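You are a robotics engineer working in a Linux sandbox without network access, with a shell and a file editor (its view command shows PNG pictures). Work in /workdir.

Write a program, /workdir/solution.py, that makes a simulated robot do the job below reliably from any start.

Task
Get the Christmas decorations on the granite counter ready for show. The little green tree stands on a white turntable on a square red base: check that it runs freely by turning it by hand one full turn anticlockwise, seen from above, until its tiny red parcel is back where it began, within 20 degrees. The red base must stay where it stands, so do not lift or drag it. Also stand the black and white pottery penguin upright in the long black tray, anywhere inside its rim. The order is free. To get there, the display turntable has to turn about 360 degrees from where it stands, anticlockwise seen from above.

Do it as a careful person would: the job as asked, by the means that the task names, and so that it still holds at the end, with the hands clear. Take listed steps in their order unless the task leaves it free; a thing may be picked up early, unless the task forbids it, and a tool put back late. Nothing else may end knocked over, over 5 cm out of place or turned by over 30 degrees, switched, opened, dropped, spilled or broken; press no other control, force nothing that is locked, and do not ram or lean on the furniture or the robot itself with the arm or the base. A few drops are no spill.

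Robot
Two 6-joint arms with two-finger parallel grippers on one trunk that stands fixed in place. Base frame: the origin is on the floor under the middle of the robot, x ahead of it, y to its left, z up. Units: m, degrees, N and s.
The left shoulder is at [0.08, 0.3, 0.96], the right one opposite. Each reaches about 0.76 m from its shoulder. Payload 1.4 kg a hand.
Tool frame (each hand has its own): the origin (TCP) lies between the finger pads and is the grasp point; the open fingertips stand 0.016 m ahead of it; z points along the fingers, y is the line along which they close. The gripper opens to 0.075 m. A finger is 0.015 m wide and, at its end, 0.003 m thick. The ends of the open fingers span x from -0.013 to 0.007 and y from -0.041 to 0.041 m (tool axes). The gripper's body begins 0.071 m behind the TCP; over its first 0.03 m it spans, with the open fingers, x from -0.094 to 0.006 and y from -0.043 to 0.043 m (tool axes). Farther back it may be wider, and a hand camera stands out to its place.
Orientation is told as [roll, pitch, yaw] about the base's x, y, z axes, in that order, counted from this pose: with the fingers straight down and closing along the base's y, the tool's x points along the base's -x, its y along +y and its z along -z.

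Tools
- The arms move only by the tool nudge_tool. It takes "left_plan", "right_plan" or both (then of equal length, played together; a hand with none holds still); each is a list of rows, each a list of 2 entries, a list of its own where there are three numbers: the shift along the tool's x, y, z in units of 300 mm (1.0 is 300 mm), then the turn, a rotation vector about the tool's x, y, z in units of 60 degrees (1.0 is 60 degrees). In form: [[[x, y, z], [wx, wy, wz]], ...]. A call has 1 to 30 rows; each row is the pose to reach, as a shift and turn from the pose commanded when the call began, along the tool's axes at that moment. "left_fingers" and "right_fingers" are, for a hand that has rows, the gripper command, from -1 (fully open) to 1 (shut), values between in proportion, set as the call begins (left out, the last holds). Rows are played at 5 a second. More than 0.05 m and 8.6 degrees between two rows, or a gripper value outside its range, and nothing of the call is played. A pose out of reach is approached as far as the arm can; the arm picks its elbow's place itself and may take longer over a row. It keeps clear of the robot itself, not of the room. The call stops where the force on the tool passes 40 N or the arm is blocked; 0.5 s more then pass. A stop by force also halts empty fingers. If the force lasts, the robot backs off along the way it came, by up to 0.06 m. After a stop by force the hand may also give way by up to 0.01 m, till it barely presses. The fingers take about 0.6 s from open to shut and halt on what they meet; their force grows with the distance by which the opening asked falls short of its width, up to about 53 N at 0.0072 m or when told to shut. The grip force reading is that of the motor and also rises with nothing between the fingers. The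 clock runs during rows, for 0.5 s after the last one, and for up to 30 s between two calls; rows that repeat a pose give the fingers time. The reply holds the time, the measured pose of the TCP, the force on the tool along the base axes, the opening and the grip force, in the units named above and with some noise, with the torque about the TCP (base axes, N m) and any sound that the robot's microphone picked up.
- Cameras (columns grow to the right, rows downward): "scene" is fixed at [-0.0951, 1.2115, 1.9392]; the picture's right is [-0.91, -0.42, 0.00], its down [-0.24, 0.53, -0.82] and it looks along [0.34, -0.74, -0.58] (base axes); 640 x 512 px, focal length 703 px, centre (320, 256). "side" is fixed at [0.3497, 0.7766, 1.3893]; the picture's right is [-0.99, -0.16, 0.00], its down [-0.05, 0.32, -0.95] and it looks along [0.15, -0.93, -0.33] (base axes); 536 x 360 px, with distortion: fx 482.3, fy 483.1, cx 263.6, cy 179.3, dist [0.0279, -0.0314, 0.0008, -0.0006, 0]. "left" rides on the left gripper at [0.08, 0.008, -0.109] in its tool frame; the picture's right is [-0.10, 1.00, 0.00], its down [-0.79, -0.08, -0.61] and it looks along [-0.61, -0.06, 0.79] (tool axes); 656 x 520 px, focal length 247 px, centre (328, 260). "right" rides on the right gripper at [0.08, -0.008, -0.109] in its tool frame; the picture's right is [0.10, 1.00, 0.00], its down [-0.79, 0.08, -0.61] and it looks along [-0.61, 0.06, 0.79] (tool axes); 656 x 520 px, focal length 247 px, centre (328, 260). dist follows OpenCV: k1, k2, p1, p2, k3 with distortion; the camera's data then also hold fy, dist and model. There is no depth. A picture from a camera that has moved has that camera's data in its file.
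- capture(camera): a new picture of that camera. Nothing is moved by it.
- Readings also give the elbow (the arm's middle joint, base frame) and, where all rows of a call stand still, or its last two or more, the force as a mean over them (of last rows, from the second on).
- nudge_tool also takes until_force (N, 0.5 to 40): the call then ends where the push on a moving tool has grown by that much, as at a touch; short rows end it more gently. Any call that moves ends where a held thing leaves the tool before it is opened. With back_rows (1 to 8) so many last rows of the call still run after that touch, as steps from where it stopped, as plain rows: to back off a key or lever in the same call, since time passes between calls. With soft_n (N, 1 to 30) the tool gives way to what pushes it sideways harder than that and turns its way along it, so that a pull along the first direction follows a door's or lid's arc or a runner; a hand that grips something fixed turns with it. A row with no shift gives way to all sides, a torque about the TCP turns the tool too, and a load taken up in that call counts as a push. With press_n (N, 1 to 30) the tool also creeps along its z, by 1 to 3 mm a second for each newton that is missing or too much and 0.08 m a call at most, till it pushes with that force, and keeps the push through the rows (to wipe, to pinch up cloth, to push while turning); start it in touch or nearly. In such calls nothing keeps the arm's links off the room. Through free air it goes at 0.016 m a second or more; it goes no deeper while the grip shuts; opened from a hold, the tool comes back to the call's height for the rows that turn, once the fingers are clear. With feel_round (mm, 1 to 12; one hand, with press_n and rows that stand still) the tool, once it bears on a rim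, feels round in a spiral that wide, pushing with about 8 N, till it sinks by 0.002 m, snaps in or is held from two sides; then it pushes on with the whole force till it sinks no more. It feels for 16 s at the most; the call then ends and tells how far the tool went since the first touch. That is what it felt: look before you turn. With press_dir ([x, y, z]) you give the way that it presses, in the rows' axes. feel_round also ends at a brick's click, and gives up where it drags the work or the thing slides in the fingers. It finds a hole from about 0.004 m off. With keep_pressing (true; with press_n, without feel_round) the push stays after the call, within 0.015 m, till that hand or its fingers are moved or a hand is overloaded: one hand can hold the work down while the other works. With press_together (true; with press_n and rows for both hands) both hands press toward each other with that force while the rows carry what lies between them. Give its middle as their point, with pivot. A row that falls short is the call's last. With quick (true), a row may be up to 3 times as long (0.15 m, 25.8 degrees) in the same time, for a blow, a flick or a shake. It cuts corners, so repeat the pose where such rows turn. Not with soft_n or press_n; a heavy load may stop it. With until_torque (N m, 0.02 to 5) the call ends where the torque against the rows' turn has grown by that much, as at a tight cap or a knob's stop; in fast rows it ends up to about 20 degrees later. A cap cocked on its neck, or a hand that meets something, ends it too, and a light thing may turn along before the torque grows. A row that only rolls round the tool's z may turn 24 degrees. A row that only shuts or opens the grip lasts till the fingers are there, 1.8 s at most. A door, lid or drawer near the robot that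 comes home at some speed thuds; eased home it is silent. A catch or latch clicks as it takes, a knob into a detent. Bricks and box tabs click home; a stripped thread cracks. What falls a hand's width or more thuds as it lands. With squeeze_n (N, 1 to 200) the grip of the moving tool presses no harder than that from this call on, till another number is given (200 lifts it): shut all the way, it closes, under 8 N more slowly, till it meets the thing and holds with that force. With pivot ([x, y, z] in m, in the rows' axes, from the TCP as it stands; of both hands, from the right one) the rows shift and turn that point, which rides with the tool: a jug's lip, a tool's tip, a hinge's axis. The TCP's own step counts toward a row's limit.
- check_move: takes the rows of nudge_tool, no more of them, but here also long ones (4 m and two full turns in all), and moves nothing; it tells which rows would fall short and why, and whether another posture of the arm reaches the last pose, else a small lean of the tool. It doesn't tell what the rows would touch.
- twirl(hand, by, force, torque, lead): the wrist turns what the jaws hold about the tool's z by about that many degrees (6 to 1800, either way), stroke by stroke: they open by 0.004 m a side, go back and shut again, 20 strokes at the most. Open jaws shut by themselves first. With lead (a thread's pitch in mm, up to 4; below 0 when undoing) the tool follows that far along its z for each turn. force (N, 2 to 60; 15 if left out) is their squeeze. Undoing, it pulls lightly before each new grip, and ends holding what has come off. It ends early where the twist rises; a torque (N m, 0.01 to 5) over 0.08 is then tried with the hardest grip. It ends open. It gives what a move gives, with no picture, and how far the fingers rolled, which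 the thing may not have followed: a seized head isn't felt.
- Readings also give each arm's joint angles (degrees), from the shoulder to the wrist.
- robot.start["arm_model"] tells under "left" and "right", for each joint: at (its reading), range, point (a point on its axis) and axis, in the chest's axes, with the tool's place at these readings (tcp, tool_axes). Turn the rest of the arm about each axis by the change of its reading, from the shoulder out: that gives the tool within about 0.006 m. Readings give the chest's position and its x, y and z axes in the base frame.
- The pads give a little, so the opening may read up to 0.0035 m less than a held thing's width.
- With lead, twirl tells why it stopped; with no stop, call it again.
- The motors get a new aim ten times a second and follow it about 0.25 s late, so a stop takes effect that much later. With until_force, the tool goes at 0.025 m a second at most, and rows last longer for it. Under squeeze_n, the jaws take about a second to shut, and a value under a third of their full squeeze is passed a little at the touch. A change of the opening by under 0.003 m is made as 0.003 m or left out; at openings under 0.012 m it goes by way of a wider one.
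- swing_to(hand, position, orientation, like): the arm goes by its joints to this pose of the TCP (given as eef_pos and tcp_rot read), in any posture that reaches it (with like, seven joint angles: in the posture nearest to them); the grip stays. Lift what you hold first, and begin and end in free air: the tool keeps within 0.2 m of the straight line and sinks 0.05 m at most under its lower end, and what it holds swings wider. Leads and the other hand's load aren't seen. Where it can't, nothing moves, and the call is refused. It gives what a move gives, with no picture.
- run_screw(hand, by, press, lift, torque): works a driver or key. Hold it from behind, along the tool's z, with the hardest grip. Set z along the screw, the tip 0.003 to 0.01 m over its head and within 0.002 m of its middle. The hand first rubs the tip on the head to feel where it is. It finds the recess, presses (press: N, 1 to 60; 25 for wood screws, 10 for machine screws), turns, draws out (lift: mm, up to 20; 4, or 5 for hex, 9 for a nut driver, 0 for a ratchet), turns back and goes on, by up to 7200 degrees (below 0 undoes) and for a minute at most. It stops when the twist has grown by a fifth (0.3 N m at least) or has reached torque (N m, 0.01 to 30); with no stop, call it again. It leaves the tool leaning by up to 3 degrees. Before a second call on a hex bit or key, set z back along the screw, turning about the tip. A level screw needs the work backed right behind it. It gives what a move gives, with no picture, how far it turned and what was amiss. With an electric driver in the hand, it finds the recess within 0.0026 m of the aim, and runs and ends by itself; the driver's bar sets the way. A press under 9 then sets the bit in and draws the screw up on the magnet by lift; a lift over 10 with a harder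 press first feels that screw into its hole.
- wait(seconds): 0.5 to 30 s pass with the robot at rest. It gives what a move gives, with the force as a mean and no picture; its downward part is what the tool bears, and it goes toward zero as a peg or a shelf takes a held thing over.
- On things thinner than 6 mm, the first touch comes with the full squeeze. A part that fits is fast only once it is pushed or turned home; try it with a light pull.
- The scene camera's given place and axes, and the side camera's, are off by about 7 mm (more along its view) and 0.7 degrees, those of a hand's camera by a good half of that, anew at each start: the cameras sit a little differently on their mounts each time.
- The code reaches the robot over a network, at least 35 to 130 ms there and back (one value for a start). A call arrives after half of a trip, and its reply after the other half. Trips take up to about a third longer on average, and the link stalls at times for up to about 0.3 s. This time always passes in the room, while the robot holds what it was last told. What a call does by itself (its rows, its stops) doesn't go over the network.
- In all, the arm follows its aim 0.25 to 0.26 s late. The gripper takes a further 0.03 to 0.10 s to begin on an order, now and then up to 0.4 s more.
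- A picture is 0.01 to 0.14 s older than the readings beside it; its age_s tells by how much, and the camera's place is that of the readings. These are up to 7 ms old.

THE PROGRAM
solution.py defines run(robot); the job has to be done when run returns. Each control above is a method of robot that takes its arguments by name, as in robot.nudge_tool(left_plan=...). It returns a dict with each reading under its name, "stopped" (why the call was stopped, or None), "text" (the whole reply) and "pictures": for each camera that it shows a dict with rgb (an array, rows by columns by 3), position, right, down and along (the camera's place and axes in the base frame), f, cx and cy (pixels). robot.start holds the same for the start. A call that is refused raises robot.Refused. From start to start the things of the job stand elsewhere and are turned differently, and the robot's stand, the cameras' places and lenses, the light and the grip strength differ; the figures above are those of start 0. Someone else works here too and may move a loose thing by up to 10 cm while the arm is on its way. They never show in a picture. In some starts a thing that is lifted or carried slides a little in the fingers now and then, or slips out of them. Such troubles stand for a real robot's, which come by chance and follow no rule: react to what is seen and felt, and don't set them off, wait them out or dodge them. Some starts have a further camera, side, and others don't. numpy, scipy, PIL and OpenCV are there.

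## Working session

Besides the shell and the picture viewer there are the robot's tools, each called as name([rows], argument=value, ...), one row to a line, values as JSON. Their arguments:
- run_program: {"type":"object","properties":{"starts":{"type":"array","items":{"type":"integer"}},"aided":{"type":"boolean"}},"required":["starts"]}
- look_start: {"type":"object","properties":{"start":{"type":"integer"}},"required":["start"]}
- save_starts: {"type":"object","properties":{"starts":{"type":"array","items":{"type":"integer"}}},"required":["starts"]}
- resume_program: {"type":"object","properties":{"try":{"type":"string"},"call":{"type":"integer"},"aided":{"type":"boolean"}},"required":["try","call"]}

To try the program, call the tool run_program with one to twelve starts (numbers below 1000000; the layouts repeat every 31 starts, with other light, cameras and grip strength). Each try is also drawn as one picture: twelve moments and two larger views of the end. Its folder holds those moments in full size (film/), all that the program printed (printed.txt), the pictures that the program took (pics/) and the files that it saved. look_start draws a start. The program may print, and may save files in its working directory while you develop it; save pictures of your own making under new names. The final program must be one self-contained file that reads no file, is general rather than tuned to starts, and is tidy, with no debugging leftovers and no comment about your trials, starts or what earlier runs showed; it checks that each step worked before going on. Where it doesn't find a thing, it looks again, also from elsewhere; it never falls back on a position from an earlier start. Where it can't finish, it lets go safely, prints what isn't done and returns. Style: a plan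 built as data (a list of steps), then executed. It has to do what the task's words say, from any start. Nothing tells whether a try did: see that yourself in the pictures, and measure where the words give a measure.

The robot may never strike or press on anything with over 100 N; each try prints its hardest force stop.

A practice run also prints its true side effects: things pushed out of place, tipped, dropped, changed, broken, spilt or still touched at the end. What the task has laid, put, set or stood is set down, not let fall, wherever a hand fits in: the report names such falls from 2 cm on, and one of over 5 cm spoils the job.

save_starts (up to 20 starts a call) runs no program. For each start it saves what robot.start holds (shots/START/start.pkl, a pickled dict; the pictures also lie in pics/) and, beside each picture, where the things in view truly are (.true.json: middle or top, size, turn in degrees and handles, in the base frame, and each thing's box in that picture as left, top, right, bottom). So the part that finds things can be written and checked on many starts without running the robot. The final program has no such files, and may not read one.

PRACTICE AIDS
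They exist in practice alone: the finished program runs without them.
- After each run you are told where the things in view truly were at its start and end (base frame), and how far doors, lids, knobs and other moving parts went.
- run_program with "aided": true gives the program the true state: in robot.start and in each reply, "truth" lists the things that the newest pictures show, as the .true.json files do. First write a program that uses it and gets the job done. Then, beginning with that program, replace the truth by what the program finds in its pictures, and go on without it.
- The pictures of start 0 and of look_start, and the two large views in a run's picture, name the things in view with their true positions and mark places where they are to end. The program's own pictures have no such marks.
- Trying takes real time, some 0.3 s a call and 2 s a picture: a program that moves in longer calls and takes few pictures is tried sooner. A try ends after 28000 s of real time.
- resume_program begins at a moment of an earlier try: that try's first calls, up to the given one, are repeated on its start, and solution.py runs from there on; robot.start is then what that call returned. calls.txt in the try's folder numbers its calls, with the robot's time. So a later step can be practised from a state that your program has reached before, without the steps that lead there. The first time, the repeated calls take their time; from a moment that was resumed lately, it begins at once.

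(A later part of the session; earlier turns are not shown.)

```bash
cd /workdir && ls && cat mk.sh && wc -l src/*.py && cat src/a_geometry.py src/b_things.py
```

```text
__pycache__
c1.py
c2.py
c3.py
c4.py
c5.py
c6.py
c7.py
c8.py
c9.py
crops.py
dev.py
dims.py
ds.py
e1.py
e2.py
e3.py
final.py
fing.py
geo.py
j1.py
j2.py
kin.py
lg.sh
m1.py
mk.sh
mont.py
off.py
pc.py
pd.py
pics
pmodel.pkl
post.py
pviews.pkl
pviews2.pkl
r1.py
r2.py
runs
shots
solution.py
sposes.pkl
src
src_v1
src_v2
src_v3
src_v4
src_v5
start0
summ.py
sviews.pkl
t1.py
t2.py
t3.py
t4.py
t5.py
t6.py
t7.py
t8.py
t9.py
td.py
v1.py
v10.py
v11.py
v12.py
v13.py
v14.py
v15.py
v16.py
v2.py
v3.py
v4.py
v5.py
v6.py
v7.py
v8.py
v9.pkl
v9.py
vis.py
x1.py
x2.py
x3.py
x5.py
x6.py
xlib.py
zoom.py
cd /workdir; cat src/[a-g]_*.py > final.py; cat final.py dev.py $1 > solution.py; python -m py_compile solution.py
  116 src/a_geometry.py
  104 src/b_things.py
  259 src/c_vision.py
  178 src/d_arm.py
  109 src/e_turn.py
  244 src/f_penguin.py
   39 src/g_plan.py
 1049 total
"""Turn the little tree's turntable once round and stand the penguin in the tray.

The arm's own readings are only good to a few centimetres, so every contact is guided by the
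camera on the same hand: the outline of each thing's shape is fitted to its picture.
Lengths are in metres and angles in degrees.
"""
from collections import namedtuple

import cv2
import numpy as np
from scipy.ndimage import map_coordinates
from scipy.optimize import least_squares
from scipy.spatial.transform import Rotation


class Trouble(Exception):
    """A step did not have the result that it should have."""


# ---------------------------------------------------------------- geometry

UP = np.array([0.0, 0.0, 1.0])
FINGERS_DOWN = np.diag([-1.0, 1.0, -1.0])
PER_DEGREE = 0.005      # the shift that counts as much as a turn by one degree


class Pose(namedtuple("Pose", "p R")):
    """A frame: its origin p, and its axes as the columns of R."""

    def to_base(self, points):
        return self.p + np.asarray(points) @ self.R.T

    def to_local(self, points):
        return (np.asarray(points) - self.p) @ self.R

    def shifted(self, by):
        return Pose(self.p + by, self.R)

    def toward(self, other, share):
        return Pose(self.p + share * (other.p - self.p), turn(share * turn_between(self.R, other.R)) @ self.R)

    def distance(self, other):
        return max(np.linalg.norm(other.p - self.p), PER_DEGREE * np.degrees(np.linalg.norm(turn_between(self.R, other.R))))

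    def carrying(self, inner):
        """The pose of something whose pose in this frame is `inner`."""
        return Pose(self.to_base(inner.p), self.R @ inner.R)

    def inverse(self):
        return Pose(-self.p @ self.R, self.R.T)

    def squared(self):
        """The frame, turned about its own z axis to face the way that the robot does."""
        return Pose(self.p, self.R @ yaw(-bearing(self.R[:, 0])))


def turn(vector):
    return Rotation.from_rotvec(vector).as_matrix()


def turn_between(first, second):
    return Rotation.from_matrix(second @ first.T).as_rotvec()


def yaw(angle):
    return turn(np.radians(angle) * UP)


def heading(angle):
    return np.array([np.cos(np.radians(angle)), np.sin(np.radians(angle)), 0.0])


def bearing(vector):
    return np.degrees(np.arctan2(vector[1], vector[0]))


def wrap(angle):
    return (angle + 180) % 360 - 180


def normalised(vectors):
    return vectors / (np.linalg.norm(vectors, axis=-1, keepdims=True) + 1e-12)


def tool_axes(angles):
    return Rotation.from_euler("xyz", angles, degrees=True).as_matrix() @ FINGERS_DOWN


def pointing(azimuth, dip):
    """Tool axes with the fingers toward azimuth, dip below the level, and the camera beneath."""
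    return tool_axes([0, dip - 90, azimuth])


def lathe(profile, corners=36):
    spokes = np.array([heading(a) for a in np.arange(corners) * 360 / corners])
    return np.vstack([radius * spokes + height * UP for radius, height in profile])


def rounded_plate(half_x, half_y, radius, height):
    corners = lathe([(radius, height)], 16) @ yaw(11.25).T
    return corners + np.sign(corners) * [half_x - radius, half_y - radius, 0]


def ball(radius, height):
    angles = np.radians(np.linspace(-90, 90, 17))
    return lathe(zip(radius * np.cos(angles), height + radius * np.sin(angles)), 24)


def grid(xs, ys, zs):
    return np.array([[x, y, z] for x in xs for y in ys for z in zs], float)


def both_sides(points):
    return np.vstack([points, np.asarray(points) * [1, -1, 1]])


# ---------------------------------------------------------------- what the things look like

# parts:  convex pieces, each with the colour in which its outline shows; on one axis, later ones hide earlier ones
# probes: points that must (True) or must not (False) have a colour; those of a round thing
#         are given with x along the line of sight
# anchor: a point that has the first probes' colour, and the pixel stride of the search for it
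# repeat: the turn about its axis after which the thing's outline is the same again
# blocks: boxes, by two opposite corners, that the hand has to keep out of
Thing = namedtuple("Thing", "name parts probes anchor stride round repeat blocks")

COUNTER_HEIGHT = 0.934
COUNTER_TOP = grid(np.linspace(0.58, 0.8, 16), np.linspace(-0.3, 0.5, 60), [COUNTER_HEIGHT])

DISC_TOP = 0.0578
DISC = lathe([(0.055, 0.052), (0.055, DISC_TOP)], 48)
CONES = [(0.0328, 0.0696, 0.125), (0.026, 0.0997, 0.1435), (0.0173, 0.1276, 0.160)]  # radius, foot, tip
TREE = [lathe([(radius, foot), (0, tip)], 48) for radius, foot, tip in CONES]
RED_BASE = np.vstack([rounded_plate(0.0594, 0.0594, 0.003, 0.0082), rounded_plate(0.0594, 0.0594, 0.003, 0.047),
                      rounded_plate(0.0585, 0.0585, 0.0021, 0.0491), rounded_plate(0.0565, 0.0565, 0.0005, 0.05)])
DISPLAY = Thing(
    "tree display",
    parts=[(RED_BASE, "red"), (DISC, "white")] + [(cone, "green") for cone in TREE],
    probes=[(both_sides([[0, 0.021, 0.076], [0, 0.008, 0.085], [0, 0.015, 0.105], [0, 0.008, 0.133]]), "green", True),
            (both_sides([[0, 0.042, 0.085], [0, 0.034, 0.11], [0, 0.023, 0.14], [0, 0.004, 0.175]]), "green", False),
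            (grid([-0.058], [-0.04, 0, 0.04], [0.015, 0.035]), "red", True),
            (grid([-0.046], [-0.012, 0, 0.012], [DISC_TOP]), "red", False),
            (grid([-0.046], [-0.012, 0, 0.012], [DISC_TOP]), "green", False)],
    anchor=[0, 0, 0.09], stride=4, round=True, repeat=90,
    blocks=[([-half, -half, 0], [half, half, top]) for half, top in ((0.072, 0.08), (0.042, 0.12), (0.028, 0.17))])

# The parcels' corners, in the turntable's frame with the red one on its x axis.
PARCELS = {"red": grid([0.0315, 0.045], [-0.006, 0.006], [DISC_TOP, 0.0695]),
           "gold": grid([-0.028, -0.018], [0.030, 0.040], [DISC_TOP, 0.0665])}

# The penguin faces along its x axis.
HEAD_RADIUS = 0.0202
HEAD = np.array([0, 0, 0.1008])
BEAK_TIP = np.array([0.033, 0, 0.0995])
BEAK = np.vstack([grid([0.02], [-0.004, 0.004], [0.0955, 0.1035]), BEAK_TIP])
BODY = lathe([(0.0225, 0), (0.0278, 0.008), (0.0295, 0.02), (0.0303, 0.04), (0.0278, 0.055), (0.0254, 0.068), (0.0189, 0.083)])
BELLY = both_sides([[0.0252, 0.0102, 0.0626], [0.0276, 0.015, 0.0387], [0.0293, 0.0079, 0.0204],
                    [0.0279, 0.003, 0.0656], [0.0338, 0.003, 0.0403], [0.0305, 0.003, 0.0193]])
WING = np.vstack([lathe([(1, 0)], 8) * size + middle for size, middle in (
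    ([0.0027, 0.002, 0], [0, 0.0258, 0.0735]), ([0.0033, 0.0013, 0], [0, 0.038, 0.0512]),
    ([0.0027, 0.0029, 0], [0, 0.0365, 0.028]))])
FOOT = grid([0.018, 0.036], [0.004, 0.02], [0, 0.008])
SCARF = lathe([(0.0224, 0.081), (0.0224, 0.0881), (0.017, 0.0881)], 24).reshape(3, 24, 3)[:, :4].reshape(-1, 3)
PENGUIN = Thing(
    "penguin",
    parts=[(BODY, "glossy"), (ball(HEAD_RADIUS, HEAD[2]), "glossy"), (WING, "glossy"), (WING * [1, -1, 1], "glossy"),
           (BELLY, "white"), (BEAK, None), (FOOT, None), (FOOT * [1, -1, 1], None)]
    + [(SCARF @ yaw(angle).T, "red") for angle in range(0, 360, 45)],
    probes=[(both_sides([[-0.021, 0.004, 0.0835], [-0.017, 0.012, 0.0835], [-0.011, 0.017, 0.0835],
                         [-0.006, 0.0195, 0.0845]]), "red", True),
            (both_sides([[0, 0.025, 0.0845], [0, 0.028, 0.0845]]), "red", False),
            (both_sides([[-0.022, 0.01, 0.071], [-0.016, 0.006, 0.098]]), "red", False),
            (both_sides([[0, 0.012, 0.1], [0, 0.007, 0.112]]), "pied", True),
            (grid([0], [-0.018, 0, 0.018], [0.02, 0.035, 0.05]), "pied", True),
            (both_sides([[0, 0.004, 0.131], [0, 0.021, 0.12], [0, 0.028, 0.1], [0, 0.035, 0.085],
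                         [0, 0.046, 0.06], [0, 0.04, 0.015]]), "pied", False)],
    anchor=[-0.021, 0, 0.0835], stride=2, round=True, repeat=360, blocks=[])

TRAY_FLOOR, TRAY_RIM = 0.004, 0.022
TRAY_INSIDE = np.array([0.193, 0.053])
TRAY = Thing(
    "tray",
    parts=[(np.vstack([rounded_plate(0.194, 0.055, 0.014, 0.001), rounded_plate(0.2, 0.06, 0.02, 0.02),
                       rounded_plate(0.2, 0.06, 0.02, TRAY_RIM)]), "black")],
    probes=[(grid(np.linspace(-0.15, 0.15, 5), [-0.025, 0.025], [0.011]), "black", True),
            (grid(np.linspace(-0.18, 0.18, 7), [-0.05, 0.05], [0.011]), "black", True),
            (grid([-0.185, 0.185], [-0.04, 0, 0.04], [0.011]), "black", True),
            (grid(np.linspace(-0.18, 0.18, 9), [-0.09], [0.011]), "black", False),
            (grid(np.linspace(-0.18, 0.18, 9), [0.09], [0.011]), "black", False),
            (grid([-0.23, 0.23], [-0.04, 0, 0.04], [0.011]), "black", False)],
    anchor=[0, 0, 0.011], stride=7, round=False, repeat=180,
    blocks=[([-1, -1, -1], [1, 1, 0]), ([-0.2, -0.06, 0], [0.2, 0.06, TRAY_FLOOR]),
            ([-0.2, -0.06, 0], [0.2, -0.053, TRAY_RIM]), ([-0.2, 0.053, 0], [0.2, 0.06, TRAY_RIM]),
            ([-0.2, -0.06, 0], [-0.193, 0.06, TRAY_RIM]), ([0.193, -0.06, 0], [0.2, 0.06, TRAY_RIM])])

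# The front of an upright that divides the shelves behind the tray; its x axis points into them.
POST_SIDE = 0.0235
POST = Thing(
    "shelves' post",
    parts=[(grid([0], [-POST_SIDE, POST_SIDE], [0, 0.32]), "wood")],
    probes=[(grid([0], [-0.016, 0, 0.016], [0.008, 0.02, 0.04, 0.08, 0.14, 0.2]), "wood", True),
            (grid([0], [-0.034], [0.015, 0.05, 0.09, 0.14, 0.2]), "wood", False),
            (grid([0], [0.034], [0.015, 0.05, 0.09, 0.14, 0.2]), "wood", False),
            (grid([0], [-0.016, 0, 0.016], [-0.008, -0.02]), "wood", False)],
    anchor=[0, 0, 0.04], stride=4, round=False, repeat=360, blocks=[([-0.008, -POST_SIDE, 0], [0.3, POST_SIDE, 0.4])])

# A finger's outline as its hand's camera sees it, in the tool frame with the gripper shut.
FINGER_EDGE = np.array([[-0.0399, 0, -0.0348], [-0.0177, 0, 0.0001], [-0.0049, 0, 0.0144], [0.0053, 0, 0.0142],
                        [0.0069, 0.0021, 0.0133], [0.0084, 0.0061, -0.0159], [0.0089, 0.0202, -0.0508]])
FINGER = np.vstack([FINGER_EDGE, grid([-0.06, 0.011], [0, 0.028], [-0.062])])
GRIPPER_BODY = grid([-0.094, 0.012], [-0.045, 0.045], [-0.058, -0.14])
FINGERTIP = 0.0144
PAD = np.array([-0.003, 0, 0.001])      # the middle of the finger pads

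# The hand as balls, each a middle and a radius: one finger of the shut gripper, then body, wrist and camera.
FINGER_BALLS = np.array([[0, 0, 0.012, 0.004], [0, 0, -0.002, 0.005], [0, 0, -0.016, 0.007],
                         [-0.008, 0, -0.033, 0.013], [-0.015, 0, -0.051, 0.02]])
BODY_BALLS = np.array([[-0.04, 0, -0.09, 0.048], [-0.03, 0, -0.16, 0.05], [-0.03, 0, -0.23, 0.05], [0.085, 0, -0.115, 0.02]])
```

```bash
cd /workdir && cat src/c_vision.py
```

```text
# ---------------------------------------------------------------- seeing

Sighting = namedtuple("Sighting", "pose quality length")     # the share of the outline that fits, and its length


def ramp(values, low, high):
    return np.clip((values - low) / (high - low), 0, 1)


class View:
    """A picture, taken from a camera whose axes are the picture's right, down and along."""

    def __init__(self, picture, camera, in_front=()):
        self.camera = camera
        self.focal = picture["f"]
        self.centre = np.array([picture["cx"], picture["cy"]]) - 0.5
        self.rgb = np.asarray(picture["rgb"])[..., :3].astype(np.float32)
        self.size = np.array(self.rgb.shape[1::-1])
        self.hidden = cv2.dilate(self.silhouette(in_front), np.ones((7, 7), np.uint8)) > 0
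        r, g, b = cv2.split(cv2.GaussianBlur(self.rgb, (0, 0), 0.7))
        log_r, log_g, log_b = np.log([r + 10, g + 10, b + 10])
        granite = self.project(COUNTER_TOP)
        granite = granite[self.shows(granite)]
        warmth, wood = (tint / max(np.percentile(self.pick(tint, granite) if len(granite) > 30 else tint, 60), 10)
                        for tint in (r - b, (r + g) / 2 - b / 2))
        white = ramp(b / np.median(g[~self.hidden]), 1.3, 2.2) * ramp(log_b - log_r, -0.65, -0.45)
        red, green = ramp(log_r - 2 * log_g + log_b, 0.2, 0.55), ramp(log_g - log_r, 0, 0.2)
        black = ramp(warmth, 0.85, 0.5) * (1 - green)
        self.colours = {"red": red, "green": green, "black": black, "pied": np.maximum(black, white) * (1 - red),
                        "wood": ramp(cv2.GaussianBlur(wood, (0, 0), 1.5), 1.2, 1.7),
                        "gold": ramp(log_g - log_b, 0.35, 0.6) * ramp(log_r - log_g, -0.1, 0.05)}
        self.contrasts = {"red": [np.maximum(r - 2 * g + b, 0)], "green": [np.maximum(2 * g - r - b, 0)], "white": [b],
                          "grey": [b - r], "black": [40 * ramp(warmth, 0.95, 0.35)], "wood": [30 * wood],
                          "glossy": [np.maximum(70 * ramp(warmth, 1.3, 0), 50 * white), -25 * log_r]}

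    def project(self, points):
        local = self.camera.to_local(points)
        return self.centre + self.focal * local[..., :2] / np.maximum(local[..., 2:], 1e-3)

    def rays(self, pixels):
        return normalised(np.column_stack([(pixels - self.centre) / self.focal, np.ones(len(pixels))]) @ self.camera.R.T)

    def silhouette(self, solids):
        mask = np.zeros(self.size[::-1], np.uint8)
        for solid in solids:
            cv2.fillConvexPoly(mask, cv2.convexHull(np.round(self.project(solid)).astype(np.int32)), 1)
        return mask

    def pick(self, image, pixels):
        index = np.clip(np.round(pixels).astype(int), 0, self.size - 1)
        return image[index[..., 1], index[..., 0]]

    def shows(self, pixels, border=0):
        return ((pixels > border) & (pixels < self.size - 1 - border)).all(-1) & ~self.pick(self.hidden, pixels)

    def edges(self, colour, pixels, normals, reach):
        """Where the colour falls off most within reach along each normal, and how steeply."""
        steps = np.arange(-reach - 2.5, reach + 2.51, 0.5)
        line = pixels[:, None] + steps[:, None] * normals[:, None]
        values = [map_coordinates(image, [line[..., 1], line[..., 0]], order=1, mode="nearest") for image in self.contrasts[colour]]
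        kernel = np.array([0.3, 0.7, 1, 1, 0, -1, -1, -0.7, -0.3]) / 3
        fall = np.lib.stride_tricks.sliding_window_view(values, len(kernel), axis=-1).dot(kernel).max(0)
        steps = steps[4:-4]
        best = np.argmax((fall * np.exp(-0.5 * (steps / (1.5 * reach)) ** 2))[:, 1:-1], axis=1) + 1
        before, peak, after = (fall[np.arange(len(pixels)), best + k] for k in (-1, 0, 1))
        offset = steps[best] + 0.5 * np.clip(0.5 * (before - after) / np.minimum(before - 2 * peak + after, -1e-6), -1, 1)
        return pixels + normals * offset[:, None], peak


def calibrate(picture, tool, opening):
    """The hand camera's true pose in the tool frame, from where the open fingers appear in it."""
    axes = Rotation.from_matrix(np.array([picture[key] for key in ("right", "down", "along")]).T).as_matrix()
    view = View(picture, Pose(tool.to_local(picture["position"]), tool.R.T @ axes))
    counts = [14, 5, 3, 2, 7, 16]
    points = np.vstack([a + (b - a) * (np.arange(n)[:, None] + 0.5) / n
                        for a, b, n in zip(FINGER_EDGE, FINGER_EDGE[1:], counts)])
    points = both_sides(points + [0, opening / 2, 0])
    tangents = both_sides(np.repeat(np.diff(FINGER_EDGE, axis=0), counts, axis=0))
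    outward = np.repeat([1, -1], sum(counts))[:, None]
    spread = np.repeat([0.006, 0.012], 3)

    def seen(model, change):
        return view.project(Pose(change[:3], turn(change[3:])).to_base(model))

    change = np.zeros(6)
    for reach in (22, 16, 10, 6, 4, 3, 2, 2):
        pixels = seen(points, change)
        normals = normalised(seen(points + 0.01 * tangents, change) - pixels)[:, ::-1] * [1, -1] * outward
        targets, strength = view.edges("grey", pixels, normals, reach)
        clear = strength > 15
        change = least_squares(lambda x: np.r_[((seen(points, x) - targets) * normals).sum(1)[clear], x / spread],
                               change, loss="cauchy", f_scale=0.3 * reach, x_scale=1e-3).x
    if np.mean(clear & (np.linalg.norm(targets - pixels, axis=1) < 1)) < 0.5:
        return view.camera
    fingers = Pose(change[:3], turn(change[3:]))
    return Pose(fingers.to_local(view.camera.p), fingers.R.T @ view.camera.R)


def outline(view, thing, pose):
    """The thing's visible outline: for each part its colour, points on it and outward normals."""
    eye = pose.to_local(view.camera.p)
    parts = sorted(thing.parts, key=lambda part: round(part[0].mean(0)[:2] @ eye[:2], 6))
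    labels = np.full(view.size[::-1], -1, np.int8)
    hulls = []
    for k, (points, _) in enumerate(parts):
        pixels = np.clip(view.project(pose.to_base(points)), -3000, 3000)
        order = cv2.convexHull(pixels.astype(np.float32), returnPoints=False)[:, 0]
        cv2.fillConvexPoly(labels, np.round(pixels[order] * 16).astype(np.int32), k, shift=4)
        hulls.append((points[order], pixels[order]))
    for k, (points, corners) in enumerate(hulls):
        colour = parts[k][1]
        sides = np.roll(corners, -1, axis=0) - corners
        lengths = np.linalg.norm(sides, axis=1) + 1e-9
        starts = np.r_[0, np.cumsum(lengths)]
        marks = np.arange(1.5, starts[-1], 3.0)
        side = np.searchsorted(starts, marks, "right") - 1
        share = ((marks - starts[side]) / lengths[side])[:, None]
        samples = points[side] + share * (np.roll(points, -1, axis=0) - points)[side]
        pixels = view.project(pose.to_base(samples))
        normals = normalised(sides[side])[:, ::-1] * [1, -1]
        normals *= np.sign(((pixels - corners.mean(0)) * normals).sum(1))[:, None]
        beyond = view.pick(labels, pixels + 2 * normals)
        alike = [i for i, part in enumerate(parts) if part[1] == colour]
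        keep = (view.shows(pixels, 4) & (view.pick(labels, pixels - 1.5 * normals) == k)
                & (beyond < k) & ~np.isin(beyond, alike))
        if colour and keep.any():
            yield colour, samples[keep], normals[keep]


def fit(view, thing, guess, reaches, shift=0.02, lean=4.0, spin=10.0):
    """Lay the thing's outline on the picture's edges, about within shift, lean and spin of the guess."""
    spread = np.r_[np.broadcast_to(shift, 3), np.radians([lean, lean, spin])]
    change, quality = np.zeros(6), 0.0

    def posed(x):
        return Pose(guess.p + x[:3], guess.R @ turn(x[3:]))

    def misfit(x):
        return ((view.project(posed(x).to_base(points)) - targets) * normals).sum(1)

    for reach in reaches:
        found = [(samples, out, *view.edges(colour, view.project(posed(change).to_base(samples)), out, reach))
                 for colour, samples, out in outline(view, thing, posed(change))]
        if sum(len(part[0]) for part in found) < 20:
            return Sighting(guess, 0.0, 0.0)
        points, normals, targets, strength = (np.concatenate(column) for column in zip(*found))
        clear = strength > 6
        for _ in range(4):
            error = misfit(change)
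            slope = np.stack([(misfit(change + 1e-6 * e) - error) / 1e-6 for e in np.eye(6)], axis=1)
            weight = clear / (1 + (error / (0.3 * reach)) ** 2) / max(1, 0.5 * reach) ** 2
            change = change - np.linalg.solve(slope.T @ (weight[:, None] * slope) + np.diag(spread ** -2.0),
                                              slope.T @ (weight * error) + change / spread ** 2)
        quality = np.mean(clear & (np.abs(error) < 1.5))
    return Sighting(posed(change), quality, len(points) * np.linalg.norm(view.camera.to_local(posed(change).to_base(thing.anchor))))


def facing(rays, axis):
    """Frames with z along the axis and x as nearly along each ray as can be."""
    across = normalised(np.cross(axis, rays))
    return np.stack([np.cross(across, axis), across, np.broadcast_to(axis, across.shape)], axis=-1)


def likeness(view, thing, origins, frames):
    """From 0 to 1 for each pose: how well the colours at the thing's probes agree."""
    score = np.ones(len(origins))
    for k, (points, colour, wanted) in enumerate(thing.probes):
        pixels = view.project(origins[:, None] + points @ frames.transpose(0, 2, 1))
        shown = view.shows(pixels)
        agree = view.pick(view.colours[colour], pixels)
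        agree = np.where(shown, agree if wanted else 1 - agree, 0.3 if k == 0 else 0.6)
        score *= agree.mean(1)
    return score


def likeness_at(view, thing, pose):
    ray = pose.to_base(thing.anchor) - view.camera.p
    frames = facing(ray[None], pose.R[:, 2]) if thing.round else pose.R[None]
    return likeness(view, thing, pose.p[None], frames)[0]


def candidates(view, thing, near, within):
    """The few poses on the counter whose colours agree best."""
    usable = (view.colours[thing.probes[0][1]] > 0.5) & ~view.hidden
    rays = view.rays(np.argwhere(usable[::thing.stride, ::thing.stride])[:, ::-1] * thing.stride)
    ranges = 0.09 * 1.05 ** np.arange(44)
    anchors = view.camera.p + rays[:, None] * ranges[:, None]
    ray, step = np.nonzero((np.abs(anchors[..., 2] - thing.anchor[2] - COUNTER_HEIGHT) < 0.025 + 0.08 * ranges)
                           & (np.linalg.norm((anchors - near)[..., :2], axis=-1) < within + 0.03))
    if not len(ray):
        return []
    choices = [facing(rays[ray], UP)] if thing.round else \
        [np.broadcast_to(yaw(a), (len(ray), 3, 3)) for a in range(0, thing.repeat, 10)]
    origins = [anchors[ray, step] - frames @ thing.anchor for frames in choices]
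    scores = np.concatenate([likeness(view, thing, *each) for each in zip(origins, choices)])
    origins, frames, best = np.concatenate(origins), np.concatenate(choices), []
    while len(best) < 3 and scores.max() > 0.12:
        k = np.argmax(scores)
        best.append(Pose(origins[k], frames[k]))
        scores[np.linalg.norm(origins - origins[k], axis=1) < 0.03] = 0
    return best


def follow(view, thing, expected, quality=0.3, **leeway):
    """The thing's pose if it is very nearly where it is expected, or None."""
    sighting = fit(view, thing, expected, (9, 6, 4, 3, 2, 2), **leeway)
    return sighting.pose if sighting.quality > quality and likeness_at(view, thing, sighting.pose) > 0.12 else None


def find(view, thing, near=UP, within=np.inf):
    """The thing's pose, sought all over the picture or within a distance of a point, or None."""
    spins, reaches = (range(0, thing.repeat, 30), (10, 7, 5, 3, 2)) if thing.round else ([0], (16, 12, 9, 6, 4, 3, 2))
    sightings = [fit(view, thing, Pose(pose.p, pose.R @ yaw(spin)), reaches, spin=15)
                 for pose in candidates(view, thing, near, within) for spin in spins]
    sightings = [s for s in sightings if s.quality > 0.4 and likeness_at(view, thing, s.pose) > 0.15]
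    if not sightings:
        return None
    return max(sightings, key=lambda s: s.length * s.quality ** 2 * likeness_at(view, thing, s.pose)).pose


def parcel_angle(view, display):
    """The red parcel's bearing on the display, from both parcels against the disc and the tree, or None."""
    tree = view.silhouette([display.to_base(cone) for cone in TREE]) > 0
    backdrop = cv2.erode(view.silhouette([display.to_base(DISC)]) | tree, np.ones((3, 3), np.uint8)) & ~view.hidden
    eye = display.to_local(view.camera.p)
    angles = np.arange(0, 360, 1.5)
    score = np.zeros(len(angles))
    for colour, parcel in PARCELS.items():
        before = (backdrop * (2 * view.colours[colour] - 1)).astype(np.float32)
        behind = before * ~tree
        for k, angle in enumerate(angles):
            corners = parcel @ yaw(angle).T
            middle = corners.mean(0)
            evidence = before if (eye - middle)[:2] @ middle[:2] > 0 else behind
            mask = view.silhouette([display.to_base(corners)])
            score[k] += cv2.mean(evidence, mask)[0] * cv2.countNonZero(mask)
    if score.max() < 0.15 * (0.012 * view.focal / np.linalg.norm(eye)) ** 2:
        return None
    best = angles[np.argmax(score)]
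    offsets = wrap(angles - best)
    return best + np.average(offsets, weights=np.maximum(score - 0.8 * score.max(), 0) * (abs(offsets) < 30))


def standing_on(view, penguin, plane, height):
    """The penguin fitted anew as standing at a height in the plane's frame, which fixes its range."""
    eye, head = plane.to_local(view.camera.p), plane.to_local(penguin.to_base(HEAD))
    foot = eye + (head - eye) * (height + HEAD[2] - eye[2]) / (head[2] - eye[2]) - HEAD
    guess = Pose(plane.to_base(foot), plane.R @ yaw(bearing(plane.R.T @ penguin.R[:, 0])))
    return fit(view, PENGUIN, guess, (4, 3, 2, 2), shift=(0.02, 0.02, 0.001), lean=1).pose


def post_near(view, counter, point):
    """The upright that stands on the counter within a hand's length of the point, or None."""
    steps = np.arange(-0.15, 0.15, 0.005)
    feet = counter.to_base(counter.to_local(point) * [1, 1, 0] + grid(steps, steps, [0]))
    scores = likeness(view, POST, feet, np.broadcast_to(counter.R, (len(feet), 3, 3)))
    return follow(view, POST, Pose(feet[np.argmax(scores)], counter.R), 0.7, shift=(0.02, 0.02, 0.001), lean=2, spin=1)
```

```bash
cd /workdir && cat src/d_arm.py src/e_turn.py
```

```text
# ---------------------------------------------------------------- the arms

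FULL_OPENING = 0.075
JOINTS = [0, 1, 3, 4, 5, 6]     # the readings that belong to the six joints
STRAIGHTEST_ELBOW = 10
FRICTION = np.array([0.2, 0.85, 0.75, 0.6, 0.45, 0.3])     # by how much each soft joint trails its aim
CLOSE = 0.025                   # how far a thing may seem to shift between two looks from close by


class Arm:
    """One arm with its gripper and camera. `aim` is the pose last commanded, `tool` the one read."""

    def __init__(self, cell, side):
        self.cell, self.side = cell, side
        model = cell.readings["arm_model"][side]
        chest = np.array(cell.readings["chest position"])
        self.rest_joints = np.array(model["at"])[JOINTS]
        self.limits = np.array(model["range"])[JOINTS].T
        self.pivots = np.array(model["point"])[JOINTS] + chest
        self.axes = normalised(np.array(model["axis"])[JOINTS])
        self.rest_tool = Pose(np.array(model["tcp"]) + chest, Rotation.from_matrix(np.array(model["tool_axes"]).T).as_matrix())
        self.aim = self.tool
        self.mount = calibrate(cell.readings["pictures"][side], self.tool, self.opening)

    @property
    def tool(self):
        return Pose(np.array(self.cell.readings[self.side + "_eef_pos"]), tool_axes(self.cell.readings[self.side + "_tcp_rot"]))

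    @property
    def opening(self):
        return self.cell.readings[self.side + "_width"]

    @property
    def joints(self):
        return np.array(self.cell.readings[self.side + "_joint angles"])[JOINTS]

    def azimuth_to(self, point):
        return bearing(point - self.pivots[0])

    def chain(self, joints):
        """The tool's pose at these joint angles, and a point on each joint's axis and its direction."""
        link, pivots, axes = Pose(np.zeros(3), np.eye(3)), [], []
        for pivot, axis, R in zip(self.pivots, self.axes, turn(self.axes * np.radians(joints - self.rest_joints)[:, None])):
            pivots.append(link.to_base(pivot))
            axes.append(link.R @ axis)
            link = Pose(link.to_base(pivot - R @ pivot), link.R @ R)
        return link.carrying(self.rest_tool), np.array(pivots), np.array(axes)

    def solve(self, pose):
        """Joint angles that reach the pose, or None."""
        joints = np.array([0.0, 40, 80, 0, 90, 0])
        for _ in range(40):
            tool, pivots, axes = self.chain(joints)
            error = np.r_[pose.p - tool.p, 0.2 * turn_between(tool.R, pose.R)]
            if np.linalg.norm(error) < 4e-4:
                return joints
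            slope = np.hstack([np.cross(axes, tool.p - pivots), 0.2 * axes]).T
            step = np.degrees(np.linalg.solve(slope.T @ slope + 1e-4 * np.eye(6), slope.T @ error))
            joints = np.clip(joints + step * min(1, 20 / np.abs(step).max()), *self.limits)
        return None

    def postures(self, poses):
        postures = [self.solve(pose) for pose in poses]
        if any(joints is None for joints in postures):
            raise Trouble(f"the {self.side} arm can't reach where it has to go")
        return postures

    def reaches(self, *poses):
        return all(joints is not None and joints[2] > STRAIGHTEST_ELBOW for joints in map(self.solve, poses))

    def within_reach(self, pose, limit=0.03):
        """The pose, drawn toward the shoulder by a little if it has to be."""
        for back in np.linspace(0, limit, 16):
            nearer = pose.shifted(-back * heading(self.azimuth_to(pose.p)))
            if self.reaches(nearer):
                return nearer
        return pose

    def move(self, *waypoints, opening=None, pace=0.03, **options):
        """Go through the waypoints in straight lines, by at most `pace` a row and gently enough not to set the links swinging."""
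        path = [self.aim]
        for goal in waypoints:
            start = path[-1]
            path += [start.toward(goal, share) for share in np.linspace(0, 1, int(start.distance(goal) / 0.01) + 2)[1:]]
        turns = np.abs(np.diff([self.joints, *self.postures(path[1:])], axis=0)).max(1)
        way = np.cumsum([0] + [max(a.distance(b), PER_DEGREE * angle, 1e-6) for a, b, angle in zip(path, path[1:], turns)])
        if opening is not None:
            options[self.side + "_fingers"] = float(max(1 - 2 * opening / FULL_OPENING, -1))
        calls = int(np.ceil(way[-1] / pace / 25))
        speeds = np.r_[np.convolve(np.ones(int(np.ceil(way[-1] / pace / calls))), np.ones(5)), 0]
        for call in range(calls):
            marks = np.interp((call + np.cumsum(speeds) / speeds.sum()) * way[-1] / calls, way, np.arange(len(path)))
            self.play([path[int(mark)].toward(path[int(np.ceil(mark))], mark % 1) for mark in marks], options)

    def play(self, poses, options):
        rows = [[(self.aim.to_local(pose.p) / 0.3).tolist(),
                 (np.degrees(self.aim.R.T @ turn_between(self.aim.R, pose.R)) / 60).tolist()] for pose in poses]
        try:
            self.cell.readings = self.cell.robot.nudge_tool(**{self.side + "_plan": rows}, **options)
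        except self.cell.robot.Refused as refusal:
            raise Trouble(f"a move was refused: {refusal}")
        stopped = self.cell.readings["stopped"]
        self.aim = self.tool if stopped else poses[-1]
        if stopped or np.linalg.norm(self.tool.p - self.aim.p) > 0.06:
            raise Trouble(f"the {self.side} arm fell short ({stopped or 'held back'})")

    def steer(self, *waypoints, sag=0, **options):
        """Like move, but each joint's aim leads it by as much as friction and a load will hold it back."""
        postures, aims = [self.joints, *self.postures(map(self.within_reach, waypoints))], []
        for here, there in zip(postures, postures[1:]):
            lead = FRICTION * np.clip(2 * (there - here), -1, 1) - sag
            aims += [self.chain(joints + lead)[0] for joints in (here, there)]
        self.move(*aims, **options)

    def set_fingers(self, opening, **options):
        self.move(self.aim, opening=opening, **options)

    def look(self):
        tool, finger = self.tool, FINGER + [0, self.opening / 2, 0]
        picture = self.cell.robot.capture(camera=self.side)["pictures"][self.side]
        return View(picture, tool.carrying(self.mount),
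                    [tool.to_base(solid) for solid in (finger, finger * [1, -1, 1], GRIPPER_BODY)])

    def look_at(self, thing, expected, within):
        """A new view and the thing's pose in it, which has to be near the one expected."""
        view = self.look()
        pose = follow(view, thing, expected) if within <= CLOSE else None
        pose = pose or find(view, thing, expected.p, within)
        if pose is None or np.linalg.norm(pose.to_base(thing.anchor[2] * UP) - expected.to_base(thing.anchor[2] * UP)) > within:
            raise Trouble(f"the {thing.name} is no longer where it stood")
        return view, pose


class Cell:
    """The robot, its newest readings, and the places from which its hands look over the counter."""

    def __init__(self, robot):
        self.robot, self.readings = robot, robot.start
        self.left, self.right = Arm(self, "left"), Arm(self, "right")
        self.raised = set()

    def parking(self, arm):
        return Pose(np.array([0.31, 0.27 if arm is self.left else -0.21, 1.0]), pointing(0, 80))

    def lookouts(self, arm):
        places = {"left": [(0.38, 0.24, 1.15, -5), (0.40, 0.12, 1.17, -20), (0.40, 0.30, 1.12, 10)],
                  "right": [(0.38, -0.17, 1.15, 12), (0.40, -0.05, 1.17, 25), (0.41, -0.18, 1.12, 0)]}
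        return [Pose(np.array(place[:3]), pointing(place[3], 45)) for place in places[arm.side]]

    def bring(self, arm, pose, opening=0):
        """Take one hand to a pose high before the counter, with the other out of its way."""
        for other in self.raised - {arm}:
            self.park(other)
        if arm not in self.raised:
            arm.move(self.parking(arm), opening=0)
            self.raised.add(arm)
        arm.move(pose, opening=opening)

    def park(self, arm):
        arm.move(self.lookouts(arm)[0], self.parking(arm))
        self.raised.discard(arm)

    def park_all(self):
        for arm in list(self.raised):
            self.park(arm)

    def seek(self, things, arms, first=()):
        """Look from one place after another till one picture shows all the things."""
        for arm in arms:
            for lookout in [*first, *self.lookouts(arm)]:
                self.bring(arm, lookout)
                view = arm.look()
                poses = [find(view, thing) for thing in things]
                if None not in poses:
                    return view, poses
        raise Trouble("can't find the " + " and the ".join(thing.name for thing in things))


# ---------------------------------------------------------------- turning the turntable

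class Turntable:
    """Pinches the tree's top tier lightly and swings the hand round it, as often as a full turn takes."""

    TIER_RADIUS, TIER_HEIGHT = CONES[-1][:2]
    SQUEEZE = 10
    TOLERANCE = 5

    def __init__(self, cell):
        self.cell = cell
        self.arm = self.dip = self.span = self.end = None
        self.display = self.stand = self.first_angle = None
        self.turned = 0.0

    def pose(self, azimuth, back=0.0):
        """The tool's pose with the tier between the pads, or that far back from it."""
        R = self.display.R @ pointing(azimuth - bearing(self.display.R[:, 0]), self.dip)
        return Pose(self.display.to_base(self.TIER_HEIGHT * UP) - R @ (PAD + [0, 0, back]), R)

    def swing(self, tool, angle, display_at_end):
        """Go round the tree, which the arm's readings put in a slightly different place from each side."""
        around = self.display.inverse().carrying(tool)
        self.arm.move(*[self.display.toward(display_at_end, share).carrying(Pose(np.zeros(3), yaw(share * angle))).carrying(around)
                        for share in np.linspace(0, 1, int(abs(angle) / 5) + 2)[1:]])

    def adopt(self, display):
        """Keep the frame of the square base turned the same way from one sighting to the next."""
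        before = 0 if self.display is None else bearing(self.display.R[:, 0])
        self.display = Pose(display.p, display.R @ yaw(90 * round((before - bearing(display.R[:, 0])) / 90)))

    def look(self, within=CLOSE):
        view, display = self.arm.look_at(DISPLAY, self.display, within)
        self.adopt(display)
        return view

    def find_display(self):
        _, (display,) = self.cell.seek([DISPLAY], [self.cell.left, self.cell.right])
        self.adopt(display)
        arms = [self.cell.left, self.cell.right][::1 if display.p[1] > 0 else -1]
        for self.dip, self.span in ((35, 76), (30, 76), (30, 63), (22, 63), (15, 47)):
            for self.arm in arms:
                self.end = self.arm.azimuth_to(display.p) + self.span / 2
                if self.arm.reaches(*[self.pose(azimuth, -0.02) for azimuth in (self.end - self.span, self.end)]):
                    return
        raise Trouble("the turntable is out of reach")

    def reach_tree(self):
        self.cell.bring(self.arm, self.pose(self.end, 0.13), FULL_OPENING)
        self.look(within=0.06)
        self.arm.move(self.pose(self.end, 0.055))
        self.look()
        self.arm.move(self.pose(self.end), pace=0.012)
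        self.measure(0)
        self.stand = self.display

    def measure(self, expected):
        """Update how far the disc has turned; `expected` is the change since the last measure."""
        self.turned += expected
        angle = parcel_angle(self.look(), self.display)
        if angle is None:
            self.arm.move(self.pose(self.end, 0.06))
            angle = parcel_angle(self.look(), self.display)
            self.arm.move(self.pose(self.end), pace=0.012)
        if angle is None:
            raise Trouble("can't make out the parcels")
        if self.first_angle is None:
            self.first_angle = angle
        self.turned += wrap(angle - self.first_angle - self.turned)

    def pinch(self):
        """Shut the fingers on the tier from both sides alike, so that the light base isn't pushed."""
        arm = self.arm
        self.look()
        aside = arm.tool.to_local(self.display.to_base(self.TIER_HEIGHT * UP))[1]
        if abs(aside) > 0.002:
            arm.move(arm.aim.shifted(aside * arm.aim.R[:, 1]))
        arm.set_fingers(0, squeeze_n=self.SQUEEZE)
        if abs(arm.opening - 2 * self.TIER_RADIUS) > 0.012:
            raise Trouble("the fingers have missed the tree's top tier")
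        self.look()

    def stroke(self, angle):
        """Swing back with open fingers, pinch, and swing forward by the angle."""
        self.swing(self.pose(self.end), -angle, self.display)
        self.pinch()
        self.swing(self.arm.tool, angle, self.stand)
        self.arm.set_fingers(FULL_OPENING)
        self.measure(angle)

    def turn_round(self):
        for _ in range(12):
            remaining = 360 - self.turned
            if abs(remaining) < self.TOLERANCE:
                return
            self.stroke(max(remaining / np.ceil(abs(remaining) / self.span), -8))
        raise Trouble(f"the turntable has turned by {self.turned:.0f} degrees")

    def check_base(self):
        shift = np.linalg.norm((self.display.p - self.stand.p)[:2])
        print(f"The turntable has turned by {self.turned:.0f} degrees; its base is {1000 * shift:.0f} mm from where it stood.")

    def withdraw(self):
        if self.arm in self.cell.raised:
            self.arm.set_fingers(FULL_OPENING)
            self.arm.move(self.arm.aim.shifted(0.02 * UP - 0.08 * self.arm.aim.R[:, 2]), pace=0.015)
        self.cell.park_all()
```

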